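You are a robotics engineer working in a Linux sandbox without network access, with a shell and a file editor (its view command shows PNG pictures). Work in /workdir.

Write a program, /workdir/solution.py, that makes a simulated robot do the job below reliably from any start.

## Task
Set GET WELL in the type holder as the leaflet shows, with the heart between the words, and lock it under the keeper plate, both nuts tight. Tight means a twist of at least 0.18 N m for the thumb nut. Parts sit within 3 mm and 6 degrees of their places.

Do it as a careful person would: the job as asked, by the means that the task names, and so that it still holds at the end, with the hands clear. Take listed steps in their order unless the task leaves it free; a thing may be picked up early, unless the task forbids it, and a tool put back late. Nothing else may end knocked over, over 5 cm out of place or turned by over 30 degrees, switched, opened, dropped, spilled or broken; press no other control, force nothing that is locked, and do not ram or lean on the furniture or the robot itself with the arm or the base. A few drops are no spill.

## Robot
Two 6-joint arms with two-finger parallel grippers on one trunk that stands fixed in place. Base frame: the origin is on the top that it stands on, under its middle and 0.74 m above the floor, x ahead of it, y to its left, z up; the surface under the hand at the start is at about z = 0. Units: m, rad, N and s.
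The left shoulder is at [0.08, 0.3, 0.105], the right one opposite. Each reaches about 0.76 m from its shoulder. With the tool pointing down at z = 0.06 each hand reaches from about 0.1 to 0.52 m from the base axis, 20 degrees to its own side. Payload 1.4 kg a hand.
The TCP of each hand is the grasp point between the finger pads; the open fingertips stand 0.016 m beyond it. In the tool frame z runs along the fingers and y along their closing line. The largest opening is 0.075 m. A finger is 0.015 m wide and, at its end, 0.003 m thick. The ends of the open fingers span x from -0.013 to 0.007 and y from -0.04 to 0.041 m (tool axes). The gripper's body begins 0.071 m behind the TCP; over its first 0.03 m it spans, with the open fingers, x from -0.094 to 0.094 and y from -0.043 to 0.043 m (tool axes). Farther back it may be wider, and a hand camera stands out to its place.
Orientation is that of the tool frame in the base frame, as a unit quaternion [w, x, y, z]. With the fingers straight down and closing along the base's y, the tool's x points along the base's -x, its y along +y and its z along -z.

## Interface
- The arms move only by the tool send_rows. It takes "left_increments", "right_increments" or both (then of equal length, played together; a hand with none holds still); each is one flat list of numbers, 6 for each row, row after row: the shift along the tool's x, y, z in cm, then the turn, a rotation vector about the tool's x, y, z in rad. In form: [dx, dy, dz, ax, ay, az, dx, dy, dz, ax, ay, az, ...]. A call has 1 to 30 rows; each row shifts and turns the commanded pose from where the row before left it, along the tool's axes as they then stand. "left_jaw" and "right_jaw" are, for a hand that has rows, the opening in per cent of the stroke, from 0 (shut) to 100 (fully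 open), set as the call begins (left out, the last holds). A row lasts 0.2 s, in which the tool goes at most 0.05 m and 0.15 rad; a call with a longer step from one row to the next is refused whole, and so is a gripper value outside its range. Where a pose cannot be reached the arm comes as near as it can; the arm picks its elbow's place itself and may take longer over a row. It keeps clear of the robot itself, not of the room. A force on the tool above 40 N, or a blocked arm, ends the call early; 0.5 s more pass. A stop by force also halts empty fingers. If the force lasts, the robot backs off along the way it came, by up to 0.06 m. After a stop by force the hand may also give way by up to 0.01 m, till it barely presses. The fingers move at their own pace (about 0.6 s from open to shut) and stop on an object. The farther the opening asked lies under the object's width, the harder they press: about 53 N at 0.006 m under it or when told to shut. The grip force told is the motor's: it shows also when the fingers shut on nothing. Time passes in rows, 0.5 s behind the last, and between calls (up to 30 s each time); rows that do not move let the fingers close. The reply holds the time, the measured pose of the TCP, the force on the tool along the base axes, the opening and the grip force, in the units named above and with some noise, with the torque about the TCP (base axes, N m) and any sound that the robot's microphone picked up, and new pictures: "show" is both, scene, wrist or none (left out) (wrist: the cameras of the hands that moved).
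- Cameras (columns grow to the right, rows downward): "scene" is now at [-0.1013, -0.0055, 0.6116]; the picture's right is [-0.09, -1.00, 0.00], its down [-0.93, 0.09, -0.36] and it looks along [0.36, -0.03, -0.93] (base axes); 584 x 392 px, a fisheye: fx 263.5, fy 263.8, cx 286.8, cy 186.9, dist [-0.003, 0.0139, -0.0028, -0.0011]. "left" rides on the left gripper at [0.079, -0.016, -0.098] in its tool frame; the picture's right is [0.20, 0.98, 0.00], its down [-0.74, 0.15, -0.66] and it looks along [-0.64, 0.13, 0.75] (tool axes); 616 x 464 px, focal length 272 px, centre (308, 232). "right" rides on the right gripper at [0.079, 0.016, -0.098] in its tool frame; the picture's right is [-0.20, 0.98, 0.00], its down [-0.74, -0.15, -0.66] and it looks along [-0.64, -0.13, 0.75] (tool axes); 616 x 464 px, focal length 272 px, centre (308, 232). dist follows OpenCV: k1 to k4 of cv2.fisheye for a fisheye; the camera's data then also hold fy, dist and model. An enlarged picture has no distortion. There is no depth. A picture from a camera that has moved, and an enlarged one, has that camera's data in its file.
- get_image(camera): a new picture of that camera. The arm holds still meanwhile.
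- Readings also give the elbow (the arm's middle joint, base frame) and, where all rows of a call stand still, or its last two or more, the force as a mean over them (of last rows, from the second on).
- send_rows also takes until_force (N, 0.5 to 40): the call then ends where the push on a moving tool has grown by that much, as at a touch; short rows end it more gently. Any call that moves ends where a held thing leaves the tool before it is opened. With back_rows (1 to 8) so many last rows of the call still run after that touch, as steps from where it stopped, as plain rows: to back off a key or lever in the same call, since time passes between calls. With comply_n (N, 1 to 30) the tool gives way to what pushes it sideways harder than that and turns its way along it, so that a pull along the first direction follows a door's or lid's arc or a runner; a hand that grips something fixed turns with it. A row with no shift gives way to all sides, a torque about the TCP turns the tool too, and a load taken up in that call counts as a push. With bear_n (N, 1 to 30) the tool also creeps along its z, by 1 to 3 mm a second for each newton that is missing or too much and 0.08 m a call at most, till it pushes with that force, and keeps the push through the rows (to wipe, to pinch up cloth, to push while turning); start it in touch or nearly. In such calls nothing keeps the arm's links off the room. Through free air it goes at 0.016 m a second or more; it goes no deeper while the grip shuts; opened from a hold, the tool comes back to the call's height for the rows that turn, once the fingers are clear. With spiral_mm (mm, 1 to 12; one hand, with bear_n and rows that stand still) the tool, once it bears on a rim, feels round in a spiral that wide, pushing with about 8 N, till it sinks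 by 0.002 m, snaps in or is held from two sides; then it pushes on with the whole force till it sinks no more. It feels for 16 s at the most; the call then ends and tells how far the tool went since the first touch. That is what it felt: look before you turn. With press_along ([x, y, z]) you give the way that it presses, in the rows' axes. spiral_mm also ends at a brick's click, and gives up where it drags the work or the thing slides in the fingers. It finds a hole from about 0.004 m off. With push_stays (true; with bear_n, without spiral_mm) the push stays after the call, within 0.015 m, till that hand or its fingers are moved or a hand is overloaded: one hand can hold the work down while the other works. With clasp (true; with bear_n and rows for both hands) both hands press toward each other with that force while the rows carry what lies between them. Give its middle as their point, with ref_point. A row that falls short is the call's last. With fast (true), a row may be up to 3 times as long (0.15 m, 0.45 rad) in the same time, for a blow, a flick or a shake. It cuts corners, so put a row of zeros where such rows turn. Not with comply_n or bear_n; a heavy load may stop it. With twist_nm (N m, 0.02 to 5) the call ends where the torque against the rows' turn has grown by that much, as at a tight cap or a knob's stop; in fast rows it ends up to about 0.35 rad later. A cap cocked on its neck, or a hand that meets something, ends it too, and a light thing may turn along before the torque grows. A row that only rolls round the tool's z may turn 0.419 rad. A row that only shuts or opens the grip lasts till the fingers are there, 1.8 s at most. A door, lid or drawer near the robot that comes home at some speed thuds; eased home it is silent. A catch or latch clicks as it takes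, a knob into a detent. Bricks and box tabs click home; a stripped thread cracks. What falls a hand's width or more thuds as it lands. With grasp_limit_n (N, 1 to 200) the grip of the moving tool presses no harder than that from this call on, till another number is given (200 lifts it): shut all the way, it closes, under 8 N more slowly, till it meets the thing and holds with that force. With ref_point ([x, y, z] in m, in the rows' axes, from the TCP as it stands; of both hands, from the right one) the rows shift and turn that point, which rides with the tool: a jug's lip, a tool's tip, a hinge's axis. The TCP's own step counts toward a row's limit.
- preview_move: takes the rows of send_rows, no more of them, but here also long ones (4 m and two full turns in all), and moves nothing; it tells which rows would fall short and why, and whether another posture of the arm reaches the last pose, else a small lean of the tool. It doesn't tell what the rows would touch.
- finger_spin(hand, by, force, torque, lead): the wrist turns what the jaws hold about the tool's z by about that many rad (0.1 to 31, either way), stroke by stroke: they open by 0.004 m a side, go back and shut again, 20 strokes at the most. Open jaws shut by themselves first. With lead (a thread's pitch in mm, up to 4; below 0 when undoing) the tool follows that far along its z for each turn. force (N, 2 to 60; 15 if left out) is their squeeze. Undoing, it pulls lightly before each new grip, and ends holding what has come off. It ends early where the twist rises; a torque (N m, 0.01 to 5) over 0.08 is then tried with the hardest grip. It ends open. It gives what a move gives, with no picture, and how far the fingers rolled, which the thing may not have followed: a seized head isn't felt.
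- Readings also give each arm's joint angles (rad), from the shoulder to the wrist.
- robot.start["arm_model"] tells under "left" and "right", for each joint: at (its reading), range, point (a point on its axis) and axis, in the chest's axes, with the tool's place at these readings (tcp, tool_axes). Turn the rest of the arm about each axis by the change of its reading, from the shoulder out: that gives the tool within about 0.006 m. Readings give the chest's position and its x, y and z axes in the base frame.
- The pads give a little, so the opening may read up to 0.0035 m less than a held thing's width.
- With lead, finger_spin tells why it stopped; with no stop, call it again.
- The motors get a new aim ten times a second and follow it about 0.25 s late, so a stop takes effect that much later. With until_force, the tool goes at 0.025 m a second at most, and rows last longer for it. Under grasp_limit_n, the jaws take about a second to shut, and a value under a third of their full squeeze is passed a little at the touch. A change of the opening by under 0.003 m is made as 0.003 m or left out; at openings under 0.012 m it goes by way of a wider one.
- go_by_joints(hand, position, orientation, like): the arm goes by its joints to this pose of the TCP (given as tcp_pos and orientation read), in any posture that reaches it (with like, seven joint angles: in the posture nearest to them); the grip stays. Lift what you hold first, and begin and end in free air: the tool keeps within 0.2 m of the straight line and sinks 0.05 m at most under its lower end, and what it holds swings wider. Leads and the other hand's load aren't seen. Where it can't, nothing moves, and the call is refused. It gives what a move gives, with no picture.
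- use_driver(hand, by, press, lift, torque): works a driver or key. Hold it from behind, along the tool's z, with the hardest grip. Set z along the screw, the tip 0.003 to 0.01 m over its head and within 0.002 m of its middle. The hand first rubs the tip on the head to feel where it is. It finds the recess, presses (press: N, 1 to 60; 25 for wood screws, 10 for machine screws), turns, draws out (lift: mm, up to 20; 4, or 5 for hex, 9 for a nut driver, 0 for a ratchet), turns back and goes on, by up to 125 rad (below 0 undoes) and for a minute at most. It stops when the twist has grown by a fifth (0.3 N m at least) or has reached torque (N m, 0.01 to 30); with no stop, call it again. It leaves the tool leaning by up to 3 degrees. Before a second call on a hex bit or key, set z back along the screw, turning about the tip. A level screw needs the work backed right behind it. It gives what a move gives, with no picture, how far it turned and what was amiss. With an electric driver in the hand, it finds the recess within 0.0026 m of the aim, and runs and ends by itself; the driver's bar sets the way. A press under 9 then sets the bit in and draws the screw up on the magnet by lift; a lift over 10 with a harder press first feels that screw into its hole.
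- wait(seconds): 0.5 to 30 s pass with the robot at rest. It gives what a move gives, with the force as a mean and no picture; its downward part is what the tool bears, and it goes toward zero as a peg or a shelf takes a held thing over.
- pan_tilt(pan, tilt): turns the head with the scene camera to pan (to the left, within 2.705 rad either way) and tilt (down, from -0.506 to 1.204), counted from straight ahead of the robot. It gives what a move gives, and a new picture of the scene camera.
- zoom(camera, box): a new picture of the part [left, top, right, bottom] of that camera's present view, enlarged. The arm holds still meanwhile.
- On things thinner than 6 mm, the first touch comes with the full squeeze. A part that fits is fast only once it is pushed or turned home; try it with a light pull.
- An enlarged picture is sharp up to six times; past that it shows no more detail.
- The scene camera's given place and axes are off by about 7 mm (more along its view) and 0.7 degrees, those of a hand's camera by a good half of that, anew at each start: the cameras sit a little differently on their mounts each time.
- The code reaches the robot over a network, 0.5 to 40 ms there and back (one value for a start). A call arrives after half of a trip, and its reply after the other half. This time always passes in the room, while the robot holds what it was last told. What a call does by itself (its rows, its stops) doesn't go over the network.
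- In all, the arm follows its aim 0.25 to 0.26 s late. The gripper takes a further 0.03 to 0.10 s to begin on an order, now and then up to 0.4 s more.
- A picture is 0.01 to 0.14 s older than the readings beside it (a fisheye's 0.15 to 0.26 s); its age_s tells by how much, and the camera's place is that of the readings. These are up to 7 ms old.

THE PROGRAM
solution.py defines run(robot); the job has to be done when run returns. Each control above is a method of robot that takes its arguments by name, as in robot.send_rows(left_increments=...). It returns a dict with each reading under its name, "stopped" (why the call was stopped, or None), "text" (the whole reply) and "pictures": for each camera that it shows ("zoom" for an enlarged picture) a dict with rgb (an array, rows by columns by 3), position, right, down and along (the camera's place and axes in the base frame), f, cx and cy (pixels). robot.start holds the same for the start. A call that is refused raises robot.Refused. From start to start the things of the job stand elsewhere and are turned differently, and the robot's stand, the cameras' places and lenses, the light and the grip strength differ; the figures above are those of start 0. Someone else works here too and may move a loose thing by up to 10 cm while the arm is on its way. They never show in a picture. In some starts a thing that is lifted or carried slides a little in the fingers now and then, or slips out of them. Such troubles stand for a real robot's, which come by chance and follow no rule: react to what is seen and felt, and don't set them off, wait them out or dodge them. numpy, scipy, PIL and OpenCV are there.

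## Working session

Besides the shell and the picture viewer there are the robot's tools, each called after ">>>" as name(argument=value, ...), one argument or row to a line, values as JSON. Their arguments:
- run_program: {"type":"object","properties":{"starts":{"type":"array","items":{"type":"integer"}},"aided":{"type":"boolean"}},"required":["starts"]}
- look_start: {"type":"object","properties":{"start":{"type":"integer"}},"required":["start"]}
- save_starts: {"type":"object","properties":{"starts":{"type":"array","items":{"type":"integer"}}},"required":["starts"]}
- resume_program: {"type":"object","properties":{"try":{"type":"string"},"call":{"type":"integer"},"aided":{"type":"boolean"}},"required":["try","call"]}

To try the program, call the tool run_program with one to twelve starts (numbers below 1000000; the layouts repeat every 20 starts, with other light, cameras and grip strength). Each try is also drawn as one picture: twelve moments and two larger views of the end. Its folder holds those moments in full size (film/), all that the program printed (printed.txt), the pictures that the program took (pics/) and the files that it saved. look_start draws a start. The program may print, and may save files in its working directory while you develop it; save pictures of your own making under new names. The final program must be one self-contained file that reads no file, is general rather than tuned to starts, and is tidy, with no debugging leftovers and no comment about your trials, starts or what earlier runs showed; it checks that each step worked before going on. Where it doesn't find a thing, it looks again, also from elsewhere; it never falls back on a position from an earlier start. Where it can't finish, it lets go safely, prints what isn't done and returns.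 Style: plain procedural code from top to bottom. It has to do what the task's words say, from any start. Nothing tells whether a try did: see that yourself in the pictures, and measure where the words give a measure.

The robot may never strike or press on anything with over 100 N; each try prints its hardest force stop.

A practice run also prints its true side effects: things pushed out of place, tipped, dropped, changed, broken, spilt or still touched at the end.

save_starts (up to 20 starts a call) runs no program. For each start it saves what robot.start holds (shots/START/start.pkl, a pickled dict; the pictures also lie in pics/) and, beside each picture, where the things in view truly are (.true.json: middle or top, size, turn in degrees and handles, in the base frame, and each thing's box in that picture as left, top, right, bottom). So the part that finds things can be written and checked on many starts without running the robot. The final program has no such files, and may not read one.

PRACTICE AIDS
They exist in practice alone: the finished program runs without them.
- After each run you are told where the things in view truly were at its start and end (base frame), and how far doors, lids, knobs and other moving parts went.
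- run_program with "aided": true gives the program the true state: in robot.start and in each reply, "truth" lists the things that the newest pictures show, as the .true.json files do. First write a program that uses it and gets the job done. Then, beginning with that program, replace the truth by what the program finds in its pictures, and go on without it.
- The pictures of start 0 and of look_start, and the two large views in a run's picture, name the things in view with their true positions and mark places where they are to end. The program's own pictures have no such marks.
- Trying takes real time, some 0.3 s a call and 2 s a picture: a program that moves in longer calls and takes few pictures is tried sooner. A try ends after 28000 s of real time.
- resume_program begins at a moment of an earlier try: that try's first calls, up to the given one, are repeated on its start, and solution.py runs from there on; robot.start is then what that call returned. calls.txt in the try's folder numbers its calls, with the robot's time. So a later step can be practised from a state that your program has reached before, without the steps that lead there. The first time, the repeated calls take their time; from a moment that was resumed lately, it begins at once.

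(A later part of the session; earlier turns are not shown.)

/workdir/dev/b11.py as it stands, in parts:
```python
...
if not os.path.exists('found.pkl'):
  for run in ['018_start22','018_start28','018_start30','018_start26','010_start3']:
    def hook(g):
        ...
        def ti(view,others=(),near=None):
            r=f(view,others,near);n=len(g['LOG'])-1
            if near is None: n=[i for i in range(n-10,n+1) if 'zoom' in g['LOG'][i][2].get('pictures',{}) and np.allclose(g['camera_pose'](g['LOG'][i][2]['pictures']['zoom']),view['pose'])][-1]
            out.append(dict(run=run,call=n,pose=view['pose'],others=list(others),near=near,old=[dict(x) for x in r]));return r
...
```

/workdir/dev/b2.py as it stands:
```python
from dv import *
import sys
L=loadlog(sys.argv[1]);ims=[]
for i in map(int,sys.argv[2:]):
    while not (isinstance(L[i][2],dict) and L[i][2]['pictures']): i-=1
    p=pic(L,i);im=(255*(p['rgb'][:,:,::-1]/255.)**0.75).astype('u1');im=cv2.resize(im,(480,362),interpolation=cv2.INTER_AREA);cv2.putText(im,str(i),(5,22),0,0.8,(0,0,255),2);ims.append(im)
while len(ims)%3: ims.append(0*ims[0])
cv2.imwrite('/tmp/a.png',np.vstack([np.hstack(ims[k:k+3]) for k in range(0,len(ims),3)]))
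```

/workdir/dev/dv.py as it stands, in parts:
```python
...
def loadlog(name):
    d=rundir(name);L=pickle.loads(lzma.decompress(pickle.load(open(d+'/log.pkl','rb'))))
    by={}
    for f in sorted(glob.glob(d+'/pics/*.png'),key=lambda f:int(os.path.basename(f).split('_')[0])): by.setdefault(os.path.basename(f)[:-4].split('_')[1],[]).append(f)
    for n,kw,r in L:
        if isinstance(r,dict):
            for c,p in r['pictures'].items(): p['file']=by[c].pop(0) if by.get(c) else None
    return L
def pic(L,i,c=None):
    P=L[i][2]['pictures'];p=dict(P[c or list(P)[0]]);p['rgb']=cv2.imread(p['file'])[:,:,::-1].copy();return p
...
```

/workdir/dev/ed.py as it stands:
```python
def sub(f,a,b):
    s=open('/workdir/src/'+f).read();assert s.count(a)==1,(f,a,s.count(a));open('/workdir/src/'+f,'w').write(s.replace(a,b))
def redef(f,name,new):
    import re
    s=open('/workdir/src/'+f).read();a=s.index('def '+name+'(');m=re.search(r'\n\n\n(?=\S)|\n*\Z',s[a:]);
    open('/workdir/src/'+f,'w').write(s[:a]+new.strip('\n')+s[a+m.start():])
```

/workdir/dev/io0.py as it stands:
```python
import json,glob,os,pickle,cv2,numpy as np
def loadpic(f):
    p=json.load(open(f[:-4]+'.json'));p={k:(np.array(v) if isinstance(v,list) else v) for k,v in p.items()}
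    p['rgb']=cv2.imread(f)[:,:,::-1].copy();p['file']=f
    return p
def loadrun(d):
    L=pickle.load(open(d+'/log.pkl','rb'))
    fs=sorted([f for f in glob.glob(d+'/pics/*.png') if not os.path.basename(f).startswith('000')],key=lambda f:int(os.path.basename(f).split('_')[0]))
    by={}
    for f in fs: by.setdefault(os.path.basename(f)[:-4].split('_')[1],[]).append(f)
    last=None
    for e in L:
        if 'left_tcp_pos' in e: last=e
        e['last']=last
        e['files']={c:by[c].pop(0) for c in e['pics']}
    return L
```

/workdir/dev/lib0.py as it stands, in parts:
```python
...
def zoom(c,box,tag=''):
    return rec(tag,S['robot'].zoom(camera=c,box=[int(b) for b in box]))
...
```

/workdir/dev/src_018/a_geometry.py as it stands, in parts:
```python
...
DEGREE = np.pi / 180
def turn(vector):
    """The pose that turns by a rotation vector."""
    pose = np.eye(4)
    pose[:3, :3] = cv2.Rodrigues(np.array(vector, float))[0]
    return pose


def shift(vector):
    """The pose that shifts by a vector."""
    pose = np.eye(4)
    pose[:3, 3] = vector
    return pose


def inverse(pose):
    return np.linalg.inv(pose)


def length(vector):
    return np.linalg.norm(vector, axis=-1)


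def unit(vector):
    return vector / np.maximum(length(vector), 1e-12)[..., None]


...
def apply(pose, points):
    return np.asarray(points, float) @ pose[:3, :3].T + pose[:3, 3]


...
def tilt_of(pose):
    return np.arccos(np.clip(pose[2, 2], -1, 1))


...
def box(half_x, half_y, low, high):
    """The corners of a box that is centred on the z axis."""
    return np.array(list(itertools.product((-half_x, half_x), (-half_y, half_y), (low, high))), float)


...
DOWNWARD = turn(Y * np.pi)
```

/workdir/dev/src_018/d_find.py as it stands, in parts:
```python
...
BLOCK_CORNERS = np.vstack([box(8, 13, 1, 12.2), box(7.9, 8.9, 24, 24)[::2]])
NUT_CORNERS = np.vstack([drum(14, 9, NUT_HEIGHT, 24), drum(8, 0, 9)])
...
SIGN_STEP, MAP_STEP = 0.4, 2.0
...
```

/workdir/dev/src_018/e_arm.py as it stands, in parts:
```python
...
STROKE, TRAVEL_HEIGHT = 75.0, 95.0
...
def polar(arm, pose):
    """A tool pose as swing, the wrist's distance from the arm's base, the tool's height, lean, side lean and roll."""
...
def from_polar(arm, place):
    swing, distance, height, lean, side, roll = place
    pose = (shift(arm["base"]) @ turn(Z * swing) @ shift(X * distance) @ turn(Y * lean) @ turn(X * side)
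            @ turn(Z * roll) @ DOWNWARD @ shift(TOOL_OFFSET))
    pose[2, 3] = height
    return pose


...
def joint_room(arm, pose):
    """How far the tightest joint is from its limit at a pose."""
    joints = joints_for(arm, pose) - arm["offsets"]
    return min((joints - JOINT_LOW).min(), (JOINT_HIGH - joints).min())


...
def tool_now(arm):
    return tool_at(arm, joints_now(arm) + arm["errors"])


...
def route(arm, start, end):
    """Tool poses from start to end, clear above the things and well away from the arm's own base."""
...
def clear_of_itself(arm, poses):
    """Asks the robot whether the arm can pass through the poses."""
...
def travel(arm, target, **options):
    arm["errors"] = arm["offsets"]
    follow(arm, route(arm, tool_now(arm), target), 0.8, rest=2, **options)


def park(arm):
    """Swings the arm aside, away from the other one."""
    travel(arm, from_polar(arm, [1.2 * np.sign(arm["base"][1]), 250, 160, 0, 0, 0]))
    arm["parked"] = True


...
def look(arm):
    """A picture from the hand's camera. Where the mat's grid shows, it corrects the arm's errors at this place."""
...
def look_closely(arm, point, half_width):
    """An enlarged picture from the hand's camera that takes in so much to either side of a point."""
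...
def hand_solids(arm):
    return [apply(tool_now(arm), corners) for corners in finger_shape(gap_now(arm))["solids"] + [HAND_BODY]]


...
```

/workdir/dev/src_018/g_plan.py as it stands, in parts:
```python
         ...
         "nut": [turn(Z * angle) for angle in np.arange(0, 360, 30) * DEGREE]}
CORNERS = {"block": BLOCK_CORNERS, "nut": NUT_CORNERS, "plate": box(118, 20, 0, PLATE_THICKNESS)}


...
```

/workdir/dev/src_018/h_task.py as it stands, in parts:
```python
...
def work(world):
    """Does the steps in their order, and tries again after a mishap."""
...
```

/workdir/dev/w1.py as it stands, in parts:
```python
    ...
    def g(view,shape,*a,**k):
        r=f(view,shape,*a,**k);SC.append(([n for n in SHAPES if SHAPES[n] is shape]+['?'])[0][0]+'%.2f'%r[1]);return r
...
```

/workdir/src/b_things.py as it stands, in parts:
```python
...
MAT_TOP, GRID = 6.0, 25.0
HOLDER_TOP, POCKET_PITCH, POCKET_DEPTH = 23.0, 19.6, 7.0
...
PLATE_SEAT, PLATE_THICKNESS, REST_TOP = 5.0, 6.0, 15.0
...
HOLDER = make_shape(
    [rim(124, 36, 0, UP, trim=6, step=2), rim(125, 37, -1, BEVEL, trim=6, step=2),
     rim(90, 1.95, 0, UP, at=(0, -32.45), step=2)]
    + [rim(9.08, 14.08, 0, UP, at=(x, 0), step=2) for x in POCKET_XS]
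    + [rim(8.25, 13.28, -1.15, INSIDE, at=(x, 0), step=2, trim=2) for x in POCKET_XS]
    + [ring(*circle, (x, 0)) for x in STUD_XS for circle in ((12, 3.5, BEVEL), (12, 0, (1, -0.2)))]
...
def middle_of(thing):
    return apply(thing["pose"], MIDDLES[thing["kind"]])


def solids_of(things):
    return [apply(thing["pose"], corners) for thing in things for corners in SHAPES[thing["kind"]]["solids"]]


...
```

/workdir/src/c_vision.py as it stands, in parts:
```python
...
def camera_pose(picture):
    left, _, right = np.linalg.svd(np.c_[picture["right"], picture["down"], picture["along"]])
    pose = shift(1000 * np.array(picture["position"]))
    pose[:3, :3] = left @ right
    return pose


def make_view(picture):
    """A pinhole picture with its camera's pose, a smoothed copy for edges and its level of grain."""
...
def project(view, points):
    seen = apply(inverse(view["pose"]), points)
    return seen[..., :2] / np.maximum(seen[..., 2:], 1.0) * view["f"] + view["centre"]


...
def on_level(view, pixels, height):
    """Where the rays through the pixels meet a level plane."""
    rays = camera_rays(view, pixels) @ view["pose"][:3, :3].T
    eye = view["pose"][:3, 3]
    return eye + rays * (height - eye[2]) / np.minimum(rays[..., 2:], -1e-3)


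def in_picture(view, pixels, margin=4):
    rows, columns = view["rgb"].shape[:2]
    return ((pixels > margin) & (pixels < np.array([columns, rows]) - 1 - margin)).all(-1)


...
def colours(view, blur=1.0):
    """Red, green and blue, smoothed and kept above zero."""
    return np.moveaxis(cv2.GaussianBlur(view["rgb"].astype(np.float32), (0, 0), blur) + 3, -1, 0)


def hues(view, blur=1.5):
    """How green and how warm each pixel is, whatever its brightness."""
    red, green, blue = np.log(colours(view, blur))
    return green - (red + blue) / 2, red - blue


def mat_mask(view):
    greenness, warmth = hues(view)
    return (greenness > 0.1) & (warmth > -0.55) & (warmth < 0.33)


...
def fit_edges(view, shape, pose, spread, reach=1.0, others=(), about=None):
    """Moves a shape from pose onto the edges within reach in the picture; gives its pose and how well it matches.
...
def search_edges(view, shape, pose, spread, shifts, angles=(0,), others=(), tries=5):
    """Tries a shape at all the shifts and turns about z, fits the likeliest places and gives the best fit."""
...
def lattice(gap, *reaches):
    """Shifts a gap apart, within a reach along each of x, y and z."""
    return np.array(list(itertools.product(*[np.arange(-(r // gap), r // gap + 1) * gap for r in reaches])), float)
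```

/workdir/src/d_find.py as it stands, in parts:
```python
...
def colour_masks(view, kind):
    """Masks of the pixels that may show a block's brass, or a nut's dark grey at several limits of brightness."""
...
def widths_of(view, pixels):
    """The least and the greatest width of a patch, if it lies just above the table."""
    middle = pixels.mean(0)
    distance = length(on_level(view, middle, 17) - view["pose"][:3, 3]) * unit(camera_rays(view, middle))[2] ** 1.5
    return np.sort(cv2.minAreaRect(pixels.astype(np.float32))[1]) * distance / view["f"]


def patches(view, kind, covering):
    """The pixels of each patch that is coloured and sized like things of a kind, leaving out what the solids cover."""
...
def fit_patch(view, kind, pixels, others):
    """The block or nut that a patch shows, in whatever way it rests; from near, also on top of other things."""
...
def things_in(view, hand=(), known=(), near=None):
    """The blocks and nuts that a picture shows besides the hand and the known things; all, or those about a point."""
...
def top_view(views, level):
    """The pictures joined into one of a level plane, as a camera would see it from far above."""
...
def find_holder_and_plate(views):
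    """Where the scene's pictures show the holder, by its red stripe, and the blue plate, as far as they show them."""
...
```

```bash
cd /workdir && cat > src/f_survey.py <<'E'
# ---------------------------------------------------------------- keeping track of the things
#
# A thing has a kind, a pose and perhaps a sign. "seat" is its pose in the holder once it has been set there,
# "seen_by" the arm whose camera last saw it from near, and "taken" marks one that a hand has already held.

SCAN_PLACES = [("right", (-0.75, 270, 165, 0.3, 0, -0.5)), ("right", (-1.55, 270, 165, 0.3, 0, 0.5)),
               ("right", (0.3, 270, 165, 0.3, 0, 0)), ("right", (-0.35, 340, 170, 0, 0, 0)),
               ("right", (0.9, 320, 170, 0, 0, 0)), ("left", (-0.3, 300, 170, 0.1, 0, 0))]


def make_thing(kind, pose):
    return {"kind": kind, "pose": pose, "sign": None, "match": 0.0, "merit": 0.0,
            "seat": None, "seen_by": None, "taken": False, "looks": 0}


def loose(world, kind):
    return [thing for thing in world["things"] if thing["kind"] == kind and thing["seat"] is None]


def seated(world):
    return [thing for thing in world["things"] if thing["seat"] is not None]


def besides(things, thing):
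    return [other for other in things if other is not thing]


def forget(world, thing):
    world["things"] = besides(world["things"], thing)


def landmarks(world, but=None):
    """The things that hide others and are no loose blocks or nuts."""
    return besides([thing for thing in world["things"] if thing["seat"] is not None or thing["kind"] in ("holder", "plate")], but)


def holder_solids(world, but=None):
    """The holder's body and all that sits in it."""
    return solids_of([world["holder"]])[:1] + solids_of(besides(seated(world), but))


def move_holder(world, pose):
    """Notes the holder's pose, and that of all that sits in it."""
    world["holder"]["pose"] = pose
    for thing in seated(world):
        thing["pose"] = pose @ thing["seat"]


def is_clear(sighting):
    return sighting["score"] > 0.55 and sighting["merit"] > 1.5


def note(world, sighting, arm=None):
    """Notes a sighting of a block or a nut, from afar or by an arm from near; it renews what is known of the same thing."""
    kind, middle, seen_by = sighting["kind"], middle_of(sighting), arm["name"] if arm and is_clear(sighting) else None
    on_holder = (np.abs(apply(inverse(world["holder"]["pose"]), middle)[:2]) < [135, 42]).all()
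    if middle[0] > 570 or (on_holder and kind == "nut" and not seen_by):
        return
    for thing in sorted(world["things"], key=lambda thing: length(middle_of(thing) - middle)):
        distinct = thing["seat"] is not None or (seen_by and thing["seen_by"] == seen_by) or thing["sign"] != sighting["sign"]
        if thing["kind"] == kind and length(middle_of(thing) - middle) < (14 if distinct else 24):
            if thing["seat"] is None and (seen_by or (not thing["seen_by"] and sighting["merit"] > thing["merit"])):
                thing.update(sighting, seen_by=seen_by)
            return
    world["things"].append({**make_thing(kind, sighting["pose"]), **sighting, "seen_by": seen_by})


def make_way(world, arm=None):
    """Parks every arm but the one that is to work."""
    for other in world["arms"].values():
        if other is not arm and not other["parked"]:
            park(other)


def nearest_arm(world, point):
    return min(world["arms"].values(), key=lambda arm: length(point - arm["base"]) + 150 * (arm["name"] == "left"))


def lookouts(world, arm, point):
    """Takes the hand to where its camera looks steeply down on a point, from one side after the other."""
    swing = np.arctan2(*(point - arm["base"])[1::-1])
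    make_way(world, arm)
    for roll in (0, 1.5, -1.5):
        axes = [turn(Z * swing) @ turn(Y * lean) @ turn(Z * roll) @ DOWNWARD for lean in np.arange(0, -0.8, -0.1)]
        tools = [shift(point) @ way @ shift(-Z * 105) for way in axes]
        tools = [tool for tool in tools if joint_room(arm, tool) > 0.05 and polar(arm, tool)[1] > 140]
        if tools and clear_of_itself(arm, route(arm, tool_now(arm), tools[0])):
            travel(arm, tools[0], gap=STROKE)
            yield look(arm)


def fit_holder(world, arm, view, reach):
    """Finds the holder in a picture within a reach of where it was; says whether it is there."""
    holder, others = world["holder"], hand_solids(arm)
    others += solids_of([thing for thing in world["things"] if thing["seat"] is not None or thing is arm["load"]])
    spread, reach = [3, 3, 1, 0.005, 0.005, 0.02], reach if holder["seen_by"] == arm["name"] else max(reach, 18)
    if reach > 5:
        pose, score = search_edges(view, HOLDER, holder["pose"], [20, 20, 1.5, 0.006, 0.006, 0.05],
                                   lattice(2.5, reach, reach, 0), np.arange(-2, 3) * DEGREE, others, 4)
        pockets_off = [pose @ shift(X * count * POCKET_PITCH) for count in (-2, -1, 1, 2)]
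        rival = max(fit_edges(view, HOLDER, other, spread, 1.5, others)[1] for other in pockets_off)
    else:
        (pose, score), rival = fit_edges(view, HOLDER, holder["pose"], spread, reach, others), 0
    seen = score > max(0.5, rival - 0.05)
    if seen:
        holder["seen_by"] = arm["name"]
        move_holder(world, pose)
    return seen


def find_holder(world):
    """Finds the holder exactly, from where a hand camera sees the whole of it."""
    middle = middle_of(world["holder"])
    arm = nearest_arm(world, middle)
    make_way(world, arm)
    swing = np.arctan2(*(middle - arm["base"])[1::-1])
    travel(arm, from_polar(arm, [swing, min(length(middle - arm["base"]) + 55, 380), 150, -0.15, 0, -swing]))
    views = itertools.chain([look(arm)], lookouts(world, arm, middle))
    if not any(fit_holder(world, arm, view, 30) for view in views):
        raise RuntimeError("the type holder is not where the scene camera shows it")


def scene_views(world):
    """Enlarged pictures from the scene camera that together take in the whole table."""
    make_way(world)
    whole = world["robot"].pan_tilt(pan=0.0, tilt=1.1)["pictures"]["scene"]
    views = []
    for x, y in itertools.product((110, 390), (-560, -330, -100, 110, 300)):
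        ray = apply(inverse(camera_pose(whole)), [x, y, 10])
        pixel = np.array([whole["cx"], whole["cy"]]) + whole["f"] * np.arctan2(length(ray[:2]), ray[2]) * unit(ray[:2])
        reply = world["robot"].zoom(camera="scene", box=np.round(np.r_[pixel - 56, pixel + 56]).astype(int).tolist())
        views.append(make_view(reply["pictures"]["zoom"]))
    return views


def survey(world):
    """Notes all that the scene camera shows, and the free spots of the mat. The holder tells how far that camera is off."""
    views, holder = scene_views(world), world["holder"]
    shown = find_holder_and_plate(views)
    if not holder["seen_by"]:
        if "holder" not in shown:
            raise RuntimeError("the type holder is not to be seen")
        move_holder(world, shown["holder"])
        find_holder(world)
        world["scene_shift"] = shift((holder["pose"] - shown["holder"])[:3, 3] * [1, 1, 0])
    if "plate" in shown and not any(thing["kind"] == "plate" for thing in world["things"]):
        world["things"].append(make_thing("plate", world["scene_shift"] @ shown["plate"]))
    views = [{**view, "pose": world["scene_shift"] @ view["pose"]} for view in views]
    for view in views:
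        for sighting in things_in(view, known=seated(world)):
            note(world, sighting)
    top = top_view(views, MAT_TOP)
    room = cv2.distanceTransform(np.pad(mat_mask(top), 1).astype(np.uint8), cv2.DIST_L2, 5)[1:-1, 1:-1] * MAP_STEP
    world["spots"] = list(on_level(top, np.argwhere(room[::8, ::8] > 42)[:, ::-1] * 8.0, MAT_TOP))


def look_about(world, arm, view, point=None, reach=np.inf):
    """Looks closely at each patch in the hand camera's view that no thing seen from near accounts for, or at those about a point."""
    hand, eye, holder = hand_solids(arm), view["pose"][:3, 3], middle_of(world["holder"])
    if seated(world) and in_picture(view, project(view, holder)) and length(holder - eye) < 300:
        fit_holder(world, arm, view, 3)
    for kind in ("block", "nut"):
        for pixels in patches(view, kind, hand + solids_of(known_to(world, arm, kind))):
            spot = on_level(view, pixels.mean(0), 17)
            if length(spot - eye) < 380 and length(spot - (eye if point is None else point)) < reach:
                for sighting in things_in(look_closely(arm, spot, 45), hand, landmarks(world), spot):
                    note(world, sighting, arm)


def known_to(world, arm, kind):
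    return [thing for thing in world["things"] if thing["kind"] == kind and (thing["seat"] is not None or thing["seen_by"] == arm["name"])]


def look_round(world, point):
    """Looks about a point from all sides."""
    arm = nearest_arm(world, point)
    for view in lookouts(world, arm, point):
        look_about(world, arm, view)


def scan(world, places):
    """Looks about from above with the hand cameras, where the scene camera may be kept from seeing."""
    for name, place in places:
        arm = world["arms"][name]
        make_way(world, arm)
        travel(arm, from_polar(arm, place), gap=STROKE)
        look_about(world, arm, look(arm))


E
cd dev && python - <<'E'
from ed import *
sub('g_plan.py','CORNERS = {"block": BLOCK_CORNERS, "nut": NUT_CORNERS, "plate": box(118, 20, 0, PLATE_THICKNESS)}\n','')
E
python b2.py 010_start3 701 705 709 712 716 720 && echo ok
```

```text
ok
```

View /tmp/a.png

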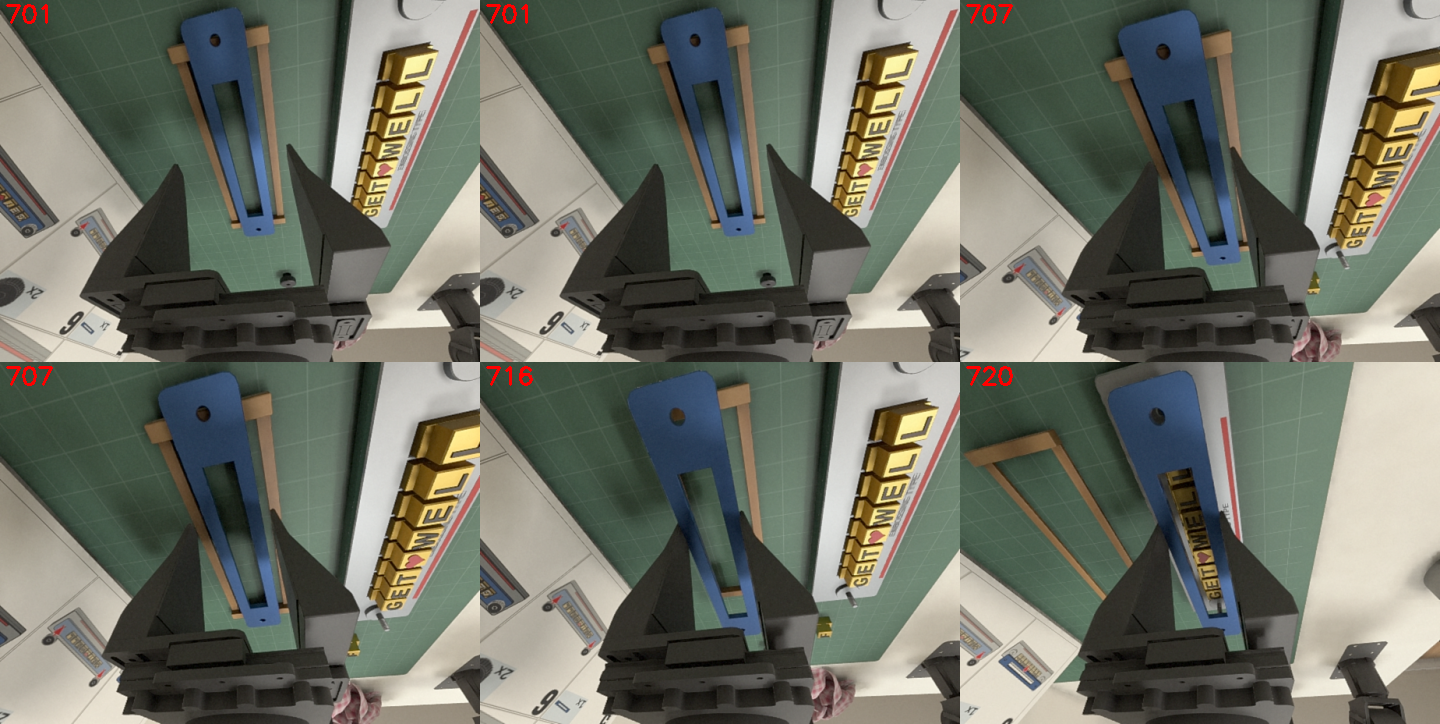

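```bash
cd /workdir/dev && timeout 560 python b11.py 2>&1 | cut -c1-260 | tail -70
```

```text
start22 296 scene lost ['b:E [ 345 -359   16] t0 m2.14', 'b:None [ 321 -285   17] t16 m1.41', 'b:heart [ 302 -439   18] t0 m2.24', 'b:L [ 275 -379   18] t0 m2.18', 'n:None [ 397 -357   17] t0 m1.82', 'n:None [ 397 -357   17] t0 m1.95'] got ['b:L [384 257  19] 
start22 296 scene lost ['b:W [525  -2  18] t0 m2.16', 'b:E [316 -22  16] t1 m1.96', 'b:G [313  -1  18] t1 m2.01'] got ['b:L [384 257  19] t0 m2.22', 'n:None [400 187  17] t0 m1.77'] 0.1s
start22 296 scene lost ['b:W [525  -2  17] t0 m2.14', 'b:L [388 260  13] t1 m2.10', 'b:F [322 117  19] t0 m2.14'] got ['b:L [384 257  19] t0 m2.22'] 0.1s
start22 312 scene lost ['b:heart [ 303 -443   14] t1 m2.10'] got ['b:L [384 257  19] t0 m2.22', 'n:None [400 187  17] t0 m1.78'] 0.1s
start22 312 scene lost ['b:L [ 276 -379   17] t1 m2.05'] got ['b:L [384 257  19] t0 m2.22', 'n:None [400 187  17] t0 m1.78'] 0.1s
start22 312 scene lost [] got ['b:L [384 257  19] t0 m2.22', 'n:None [400 187  17] t0 m1.78'] 0.1s
start22 312 scene lost [] got ['b:L [384 257  19] t0 m2.22', 'n:None [400 187  17] t0 m1.78'] 0.1s
start22 312 scene lost [] got ['b:L [384 257  19] t0 m2.22', 'n:None [400 187  17] t0 m1.78'] 0.1s
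start22 312 scene lost ['b:E [ 343 -358   19] t8 m1.96', 'b:heart [ 303 -443   14] t0 m2.08', 'b:L [ 276 -382   15] t0 m1.88', 'n:None [ 397 -357   17] t1 m1.68', 'n:None [ 398 -357   16] t1 m1.84'] got ['b:L [384 257  19] t0 m2.22', 'n:None [400 187  17] t0 m
start22 312 scene lost ['b:E [ 345 -359   16] t1 m2.14', 'b:heart [ 302 -439   19] t0 m2.23', 'b:L [ 275 -379   18] t0 m2.17', 'n:None [ 397 -357   17] t0 m1.81', 'n:None [ 397 -357   17] t0 m1.94'] got ['b:L [384 257  19] t0 m2.22', 'n:None [400 187  17] t0 m
start22 312 scene lost ['b:W [525  -2  17] t1 m2.16'] got ['b:L [384 257  19] t0 m2.22', 'n:None [400 187  17] t0 m1.78'] 0.1s
start22 312 scene lost ['b:W [525  -2  17] t1 m2.16', 'b:L [388 260  13] t1 m2.12', 'b:F [322 117  19] t0 m2.14'] got ['b:L [384 257  19] t0 m2.22'] 0.1s
start28 42 scene lost ['b:E [ 348 -477   17] t5 m1.99', 'b:heart [ 279 -511   14] t0 m2.09'] got ['b:T [129  48  20] t0 m2.12', 'b:G [185 214  20] t1 m2.07', 'b:None [156 139  16] t89 m1.70'] 0.3s
start28 42 scene lost ['b:heart [ 279 -511   14] t0 m2.09', 'b:L [ 157 -348   19] t0 m2.12'] got ['b:T [129  48  20] t0 m2.12', 'b:G [185 214  20] t1 m2.07', 'b:None [156 139  16] t89 m1.70'] 0.4s
start28 42 scene lost [] got ['b:T [129  48  20] t0 m2.12', 'b:G [185 214  20] t1 m2.07', 'b:None [156 139  16] t89 m1.70'] 0.4s
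start28 46 scene lost ['b:G [185 214  19] t0 m2.06'] got ['b:L [314  19  22] t0 m2.18'] 0.3s
start28 46 scene lost ['b:E [ 350 -480   15] t0 m2.10', 'b:C [ 313 -344   14] t1 m2.08', 'b:heart [ 279 -512   13] t0 m2.10', 'b:L [ 158 -349   17] t0 m2.10', 'n:None [ 387 -413   18] t0 m1.69', 'n:None [ 387 -413   18] t0 m1.72'] got ['b:L [314  19  22] t0 m2
start28 46 scene lost ['b:W [ 496 -351   16] t1 m2.08', 'b:E [ 350 -479   16] t1 m2.16', 'b:C [ 311 -341   19] t0 m2.19', 'b:heart [ 277 -507   18] t0 m2.19', 'n:None [ 387 -412   20] t0 m1.82', 'n:None [ 387 -412   20] t0 m1.83'] got ['b:L [314  19  22] t0 m2
start28 48 scene lost ['b:L [314  19  22] t0 m2.16', 'b:F [313  67  17] t1 m2.11'] got [] 0.2s
start28 192 near lost [] got ['b:T [90 71 13] t0 m2.24'] 0.1s
start28 237 near lost [] got ['b:L [340  15  17] t1 m2.12'] 0.2s
start28 260 scene lost ['b:heart [ 279 -511   13] t0 m2.11'] got ['n:None [390 138  18] t0 m1.79'] 0.2s
start28 260 scene lost ['b:heart [ 279 -511   14] t1 m2.09', 'b:L [ 157 -348   19] t0 m2.12'] got ['n:None [390 138  18] t0 m1.79'] 0.2s
start28 260 scene lost ['b:None [142  23  20] t110 m1.70'] got ['n:None [390 138  18] t0 m1.79'] 0.2s
start28 260 scene lost ['b:None [156 139  16] t89 m1.66', 'b:None [143  23  19] t110 m1.68'] got ['n:None [390 138  18] t0 m1.79'] 0.2s
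start28 260 scene lost [] got ['n:None [390 138  18] t0 m1.79'] 0.2s
start28 260 scene lost ['b:C [ 313 -344   14] t1 m2.07', 'b:heart [ 279 -511   14] t0 m2.10', 'b:L [ 158 -349   17] t0 m2.11', 'n:None [ 388 -413   18] t0 m1.70', 'n:None [ 388 -413   18] t0 m1.73'] got ['n:None [390 138  18] t0 m1.79'] 0.2s
start28 260 scene lost ['b:W [ 496 -351   16] t1 m2.08', 'b:C [ 311 -341   19] t0 m2.20', 'b:heart [ 277 -506   19] t0 m2.19', 'n:None [ 387 -412   20] t0 m1.82', 'n:None [ 387 -412   20] t0 m1.82'] got ['n:None [390 138  18] t0 m1.79'] 0.2s
start28 260 scene lost ['b:L [314  19  22] t0 m2.18'] got ['n:None [390 138  18] t0 m1.79'] 0.2s
start28 260 scene lost ['b:L [314  19  22] t0 m2.16', 'b:F [313  67  17] t1 m2.11'] got [] 0.2s
start28 269 near lost ['b:T [168  23  16] t108 m1.93'] got ['b:T [171  24  15] t109 m2.14'] 0.3s
start28 504 scene lost [] got ['n:None [390 138  18] t0 m1.80'] 0.2s
start28 504 scene lost ['b:L [ 157 -348   19] t0 m2.14'] got ['n:None [390 138  18] t0 m1.80'] 0.2s
start28 504 scene lost ['b:None [217  -2  16] t88 m1.61'] got ['n:None [390 138  18] t0 m1.80'] 0.2s
start28 504 scene lost ['b:None [217  -2  16] t89 m1.60'] got ['n:None [390 138  18] t0 m1.80'] 0.2s
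start28 504 scene lost [] got ['n:None [390 138  18] t0 m1.80'] 0.2s
start28 504 scene lost ['b:C [ 313 -344   14] t1 m2.09', 'b:L [ 158 -349   17] t0 m2.11', 'n:None [ 388 -413   18] t0 m1.70', 'n:None [ 388 -413   18] t0 m1.73'] got ['n:None [390 138  18] t0 m1.80'] 0.2s
start28 504 scene lost ['b:C [ 311 -341   19] t0 m2.19', 'n:None [ 387 -412   19] t0 m1.84', 'n:None [ 387 -412   19] t0 m1.85'] got ['n:None [390 138  18] t0 m1.80'] 0.2s
start28 504 scene lost ['b:L [314  19  22] t0 m2.17'] got ['n:None [390 138  18] t0 m1.80'] 0.2s
start28 504 scene lost ['b:L [315  19  22] t0 m2.15', 'b:F [313  67  16] t1 m2.10'] got [] 0.2s
start30 40 scene lost ['b:L [ 356 -499   13] t0 m1.95', 'n:None [ 361 -436   17] t0 m1.73', 'n:None [ 361 -436   17] t0 m1.73'] got ['b:C [ 282 -366   16] t1 m2.09'] 0.2s
start30 44 scene lost [] got ['b:C [ 282 -368   15] t1 m2.11', 'b:E [ 293 -456   14] t1 m2.07', 'b:L [ 355 -499   15] t0 m1.99', 'n:None [ 361 -437   17] t0 m1.77'] 0.4s
start30 44 scene lost ['b:G [170  94  18] t1 m2.19', 'b:T [127 131  19] t31 m2.03'] got ['b:C [ 282 -368   15] t1 m2.11', 'b:E [ 293 -456   14] t1 m2.07', 'b:L [ 355 -499   15] t0 m1.99', 'n:None [ 361 -437   17] t0 m1.77'] 0.4s
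start30 44 scene lost [] got ['b:C [ 282 -368   15] t1 m2.11', 'b:E [ 293 -456   14] t1 m2.07', 'b:L [ 355 -499   15] t0 m1.99', 'n:None [ 361 -437   17] t0 m1.77'] 0.4s
start30 48 scene lost ['b:L [ 354 -497   17] t0 m2.14', 'b:E [ 293 -455   15] t1 m2.13', 'b:C [ 281 -365   19] t0 m2.19', 'n:None [ 359 -435   20] t1 m1.83', 'n:None [ 359 -435   20] t1 m1.83'] got ['b:E [419 169  17] t1 m2.22', 'b:L [315 171  19] t1 m2.20', '
start30 48 scene lost ['b:W [ 480 -149   16] t1 m2.12', 'b:F [268  42  20] t0 m2.16'] got ['b:E [419 169  17] t1 m2.22', 'b:L [315 171  19] t1 m2.20', 'n:None [300 433  17] t91 m1.34'] 0.3s
start30 48 scene lost ['b:F [268  42  20] t0 m2.16', 'n:None [343 114  18] t0 m1.83'] got ['n:None [300 433  17] t91 m1.34'] 0.3s
start30 48 scene lost [] got ['n:None [300 433  17] t91 m1.34'] 0.3s
start26 48 scene lost ['b:T [208  97  14] t1 m2.12', 'b:G [129  49  15] t1 m2.10'] got [] 0.1s
start26 48 scene lost ['b:C [ 321 -433   14] t1 m2.02', 'b:heart [ 272 -513   14] t0 m1.96', 'b:E [ 264 -460   18] t13 m1.75', 'n:None [ 396 -501   14] t1 m1.60', 'n:None [ 396 -501   14] t1 m1.60'] got [] 0.1s
start26 48 scene lost ['b:W [ 487 -217   15] t0 m1.93', 'b:C [ 322 -431   15] t1 m2.17', 'b:E [ 266 -459   17] t1 m2.12', 'n:None [ 397 -502   13] t1 m1.76', 'n:None [ 397 -502   13] t1 m1.76'] got [] 0.1s
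start26 48 scene lost ['b:W [ 485 -216   16] t0 m1.89', 'b:F [324 -36  17] t1 m2.18', 'b:E [316  22  16] t0 m2.19', 'n:None [402  33  14] t1 m1.77'] got [] 0.1s
start26 48 scene lost ['b:L [372 105  16] t1 m2.20', 'b:F [324 -36  17] t1 m2.18', 'b:E [316  22  16] t0 m2.20', 'n:None [402  33  14] t1 m1.78'] got [] 0.1s
start26 95 near lost ['b:G [ 315 -274   19] t1 m1.68'] got ['b:G [ 315 -270   27] t1 m1.98'] 1.0s
_start3 41 scene lost ['b:heart [ 276 -493   14] t1 m2.06'] got [] 0.0s
_start3 41 scene lost ['b:heart [ 276 -492   15] t1 m2.09'] got [] 0.0s
_start3 46 scene lost ['b:L [ 488 -399   14] t1 m2.06', 'b:heart [ 276 -493   13] t1 m2.10', 'n:None [ 409 -404   17] t0 m1.93', 'n:None [ 409 -404   17] t0 m1.93'] got [] 0.1s
_start3 46 scene lost ['b:W [ 487 -323   17] t0 m2.13', 'b:L [ 486 -397   16] t1 m2.18', 'b:C [ 332 -334   17] t0 m2.21', 'b:heart [ 274 -489   18] t0 m2.23', 'n:None [ 409 -403   18] t0 m2.09', 'n:None [ 409 -403   18] t0 m2.09'] got [] 0.1s
_start3 48 scene lost ['b:G [463  71  17] t0 m2.17', 'b:E [368  92  17] t1 m2.17', 'b:F [325  68  18] t0 m2.20', 'b:L [248  54  16] t1 m2.09'] got [] 0.1s
_start3 552 near lost ['n:None [401 142  17] t0 m1.42', 'n:None [401 142  17] t0 m1.43'] got [] 0.3s
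_start3 553 near lost ['n:None [401 142  17] t0 m1.39', 'n:None [401 142  17] t0 m1.43'] got [] 0.3s
_start3 740 near lost ['n:None [400 141  18] t0 m1.52', 'n:None [400 141  18] t0 m1.63'] got [] 0.6s
_start3 820 near lost [] got ['n:None [311 -25  50] t0 m1.77'] 0.8s
_start3 822 near lost [] got ['n:None [311 -25  50] t0 m1.78'] 0.8s
_start3 823 near lost [] got ['n:None [311 -25  50] t0 m1.78'] 0.7s
_start3 913 scene lost ['b:C [ 333 -334   17] t0 m2.22'] got [] 0.1s
_start3 913 scene lost ['b:F [325  68  18] t0 m2.19'] got [] 0.1s
_start3 929 scene lost ['b:C [ 332 -334   17] t0 m2.22'] got [] 0.2s
_start3 929 scene lost ['b:F [325  68  18] t0 m2.19'] got [] 0.2s
50.49454665184021
```

```bash
cd /workdir/dev && rm found.pkl && python - <<'E'
s=open('b11.py').read()
s=s.replace("and np.allclose(g['camera_pose'](g['LOG'][i][2]['pictures']['zoom']),view['pose'])]","and np.allclose(g['camera_pose'](g['LOG'][i][2]['pictures']['zoom']),view['pose']) and np.allclose(view['centre']+.5,[g['LOG'][i][2]['pictures']['zoom'][k] for k in ('cx','cy')])]")
open('b11.py','w').write(s)
E
timeout 560 python b11.py 2>&1 | cut -c1-220 | tail -60; python b2.py 010_start3 552 553 740
```

```text
221
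start22 45 scene lost [] got ['n:None [ 327 -178   14] t1 m1.44'] 0.2s
start22 249 scene lost [] got ['n:None [ 327 -178   16] t0 m1.44'] 0.2s
start22 250 scene lost [] got ['b:E [315 -22  17] t1 m2.02', 'b:G [313  -1  18] t1 m2.00'] 2.4s
start22 251 scene lost [] got ['b:E [315 -22  17] t1 m2.04', 'b:G [313  -1  18] t1 m2.00'] 1.6s
start22 293 scene lost ['b:None [ 321 -285   17] t16 m1.41'] got ['b:C [ 327 -288   14] t0 m2.03', 'n:None [ 326 -178   15] t0 m1.36'] 1.5s
start22 295 scene lost [] got ['b:E [315 -22  17] t1 m2.02', 'b:G [313  -1  18] t1 m2.00'] 1.3s
start22 303 scene lost [] got ['n:None [ 363 -890   18] t92 m1.31'] 0.2s
start22 309 scene lost [] got ['b:C [ 327 -289   15] t0 m1.64', 'b:None [ 296 -268   17] t103 m1.57', 'n:None [ 328 -178   15] t1 m1.49'] 1.2s
start22 310 scene lost [] got ['b:E [315 -22  17] t1 m2.03', 'b:G [313  -1  18] t1 m2.02'] 1.4s
start22 311 scene lost [] got ['b:E [315 -22  17] t1 m2.04', 'b:G [313  -1  18] t1 m1.99'] 1.3s
start28 45 scene lost [] got ['n:None [ 296 -256   17] t57 m1.32'] 0.4s
start28 192 near lost [] got ['b:T [90 71 13] t0 m2.24'] 0.1s
start28 237 near lost [] got ['b:L [340  15  17] t1 m2.12'] 0.1s
start28 251 scene lost [] got ['n:None [ 343 -890   18] t90 m1.33'] 0.2s
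start28 257 scene lost [] got ['n:None [ 663 -222   17] t54 m1.31', 'n:None [ 296 -256   18] t57 m1.30'] 0.3s
start28 258 scene lost [] got ['b:G [ 317 -117   16] t1 m1.98', 'b:E [ 316 -138   14] t1 m1.94'] 1.4s
start28 269 near lost ['b:T [168  23  16] t108 m1.93'] got ['b:T [171  24  15] t109 m2.14'] 0.3s
start28 501 scene lost [] got ['n:None [ 293 -295   15] t1 m1.35', 'n:None [ 663 -222   17] t54 m1.30'] 0.2s
start30 41 scene lost [] got ['n:None [232 -92  15] t0 m1.36'] 0.1s
start30 42 scene lost ['b:T [127 131  19] t31 m2.03'] got [] 0.1s
start30 45 scene lost [] got ['n:None [ 263 -308   17] t1 m1.33'] 0.3s
start30 46 scene lost [] got ['n:None [234 -93  16] t60 m1.33'] 0.4s
start30 48 scene lost [] got ['n:None [300 433  17] t91 m1.34'] 0.3s
start26 44 scene lost ['b:heart [ 272 -513   14] t0 m1.96'] got ['b:heart [ 269 -510   17] t12 m1.97'] 0.8s
start26 45 scene lost [] got ['n:None [ 324 -315   10] t180 m1.32'] 0.5s
start26 95 near lost ['b:G [ 315 -274   19] t1 m1.68'] got ['b:G [ 315 -270   27] t1 m1.98'] 1.0s
_start3 552 near lost ['n:None [401 142  17] t0 m1.42', 'n:None [401 142  17] t0 m1.43'] got [] 0.3s
_start3 553 near lost ['n:None [401 142  17] t0 m1.39', 'n:None [401 142  17] t0 m1.43'] got [] 0.3s
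_start3 740 near lost ['n:None [400 141  18] t0 m1.52', 'n:None [400 141  18] t0 m1.63'] got [] 0.5s
_start3 820 near lost [] got ['n:None [311 -25  50] t0 m1.77'] 0.7s
_start3 822 near lost [] got ['n:None [311 -25  50] t0 m1.78'] 0.7s
_start3 823 near lost [] got ['n:None [311 -25  50] t0 m1.78'] 0.8s
62.28729796409607
```

```bash
cd /workdir/dev && cat > b12.py <<'E'
from dv import *
out=pickle.load(open('found.pkl','rb'));ims=[]
for run,call in [('010_start3',552),('010_start3',740),('018_start30',42)]:
    o=[o for o in out if o['run']==run and o['call']==call][0];v=make_view(pic(loadlog(run),call));v['pose']=o['pose']
    kind='nut' if 'start3' in run[-7:] and '010' in run else 'block'
    im=cv2.resize(v['rgb'][:,:,::-1],(480,360));ms=colour_masks(v,kind)
    row=[im]+[cv2.resize(np.dstack([m*255]*3).astype('u1'),(480,360)) for m in (ms[0],ms[len(ms)//2])]
    ims.append(np.hstack(row))
    for p in patches(v,kind,o['others']):
        f=fit_patch(v,kind,p,o['others']);print(run,call,len(p),p.mean(0),widths_of(v,p),middle_of(f),tilt_of(f['pose'])/DEGREE,f['score'],f['merit'])
cv2.imwrite('/tmp/a.png',np.vstack(ims))
E
python b12.py
```

```text
010_start3 552 22748 [298.432 234.315] [16.741 30.433] [412.177 155.187   7.734] 179.89461000243546 0.41439086757224114 1.1122291284931731
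010_start3 740 10992 [321.208 262.557] [19.419 27.915] [407.533 150.295  11.194] 179.890998458024 0.44496424383005795 1.1982351035646006
010_start3 740 5876 [298.641 273.036] [15.291 22.985] [407.233 145.5    19.083] 53.961037603866714 0.24674330571073755 0.7787257053335865
018_start30 42 2200 [349.647 161.767] [23.738 28.714] [170.381  94.193  18.131] 0.6093076399430989 0.8051286166829992 2.1953315241428073
```

View /tmp/a.png

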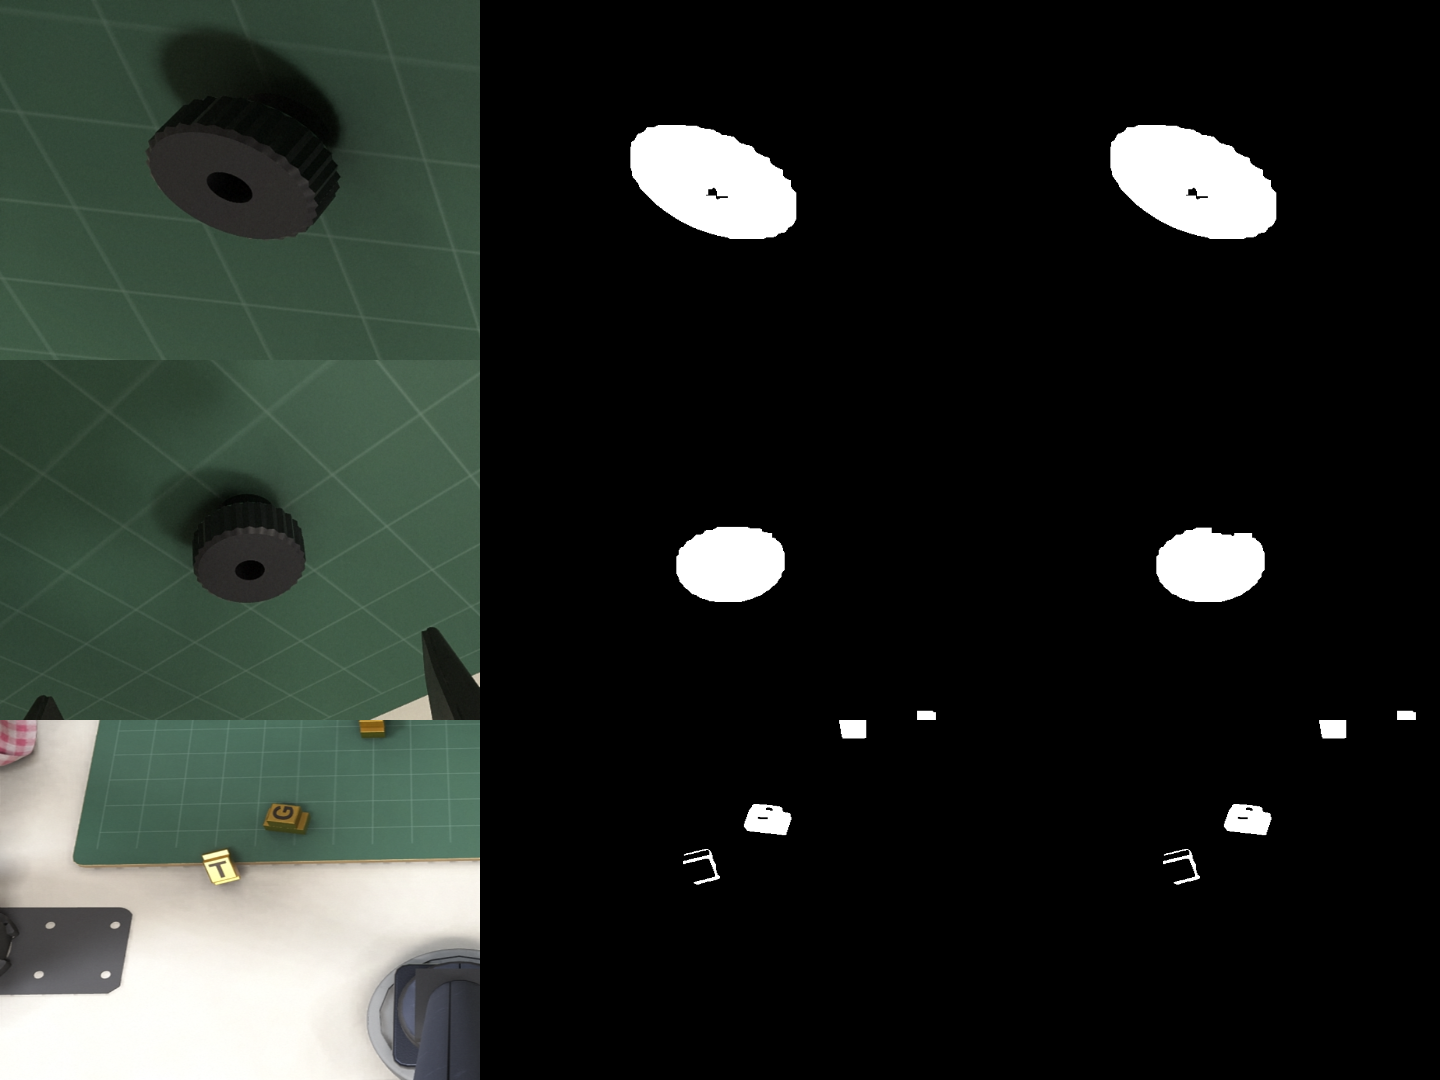

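```bash
cd /workdir/dev && grep -n -A14 'def dark_pieces' src_018/d_find.py; python - <<'E'
from dv import *
L=loadlog('010_start3')
for c,pts in [(552,[(230,120),(280,140),(215,130),(250,70),(330,130),(320,110),(230,160),(100,100)]),(740,[(250,155),(210,160),(250,140),(190,150),(250,190)])]:
    v=make_view(pic(L,c));C=colours(v,1.5);g,w=hues(v)
    for x,y in pts:
        x,y=int(x*616/480),int(y*464/360);print(c,C[:,y,x].round(),g[y,x].round(2),w[y,x].round(2))
E
```

```text
101:def dark_pieces(view, others=()):
102-    """The pixels of each dark grey patch that is about as large as a nut."""
103-    red, green, blue = colours(view, 1.5)
104-    scale = view["f"] / view["pose"][2, 3]
105-    grey = (green < 1.16 * red) & (blue < 1.5 * red) & (red < 1.35 * blue) & ~outline_mask(view, others)
106-    found = []
107-    for limit in (60, 105):
108-        size = np.ones((max(3, round(3 * scale)),) * 2, np.uint8)
109-        for pixels in pieces(cv2.morphologyEx((grey & (green < limit)).astype(np.uint8), cv2.MORPH_OPEN, size), 40):
110-            seen = unit(camera_rays(view, pixels.mean(0)))[2]
111-            distance = length(on_level(view, pixels.mean(0), 17) - view["pose"][:3, 3]) * seen ** 1.5
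112-            widths = np.array(cv2.minAreaRect(pixels.astype(np.float32))[1]) * distance / view["f"]
113-            if widths.min() > 16 and 24 < widths.max() < 44 and in_picture(view, pixels, 0).all():
114-                found.append(pixels)
115-    return found
552 [11. 13. 10.] 0.25 0.05
552 [12. 15. 12.] 0.26 0.02
552 [31. 30. 28.] 0.02 0.13
552 [19. 23. 17.] 0.29 0.12
552 [ 9. 12.  8.] 0.3 0.06
552 [ 9. 12.  8.] 0.28 0.09
552 [47. 46. 44.] -0.0 0.07
552 [55. 75. 60.] 0.27 -0.08
740 [21. 24. 21.] 0.12 -0.02
740 [16. 19. 15.] 0.2 0.06
740 [ 9. 13. 10.] 0.31 -0.08
740 [32. 43. 32.] 0.29 -0.01
740 [49. 48. 46.] 0.0 0.05
```

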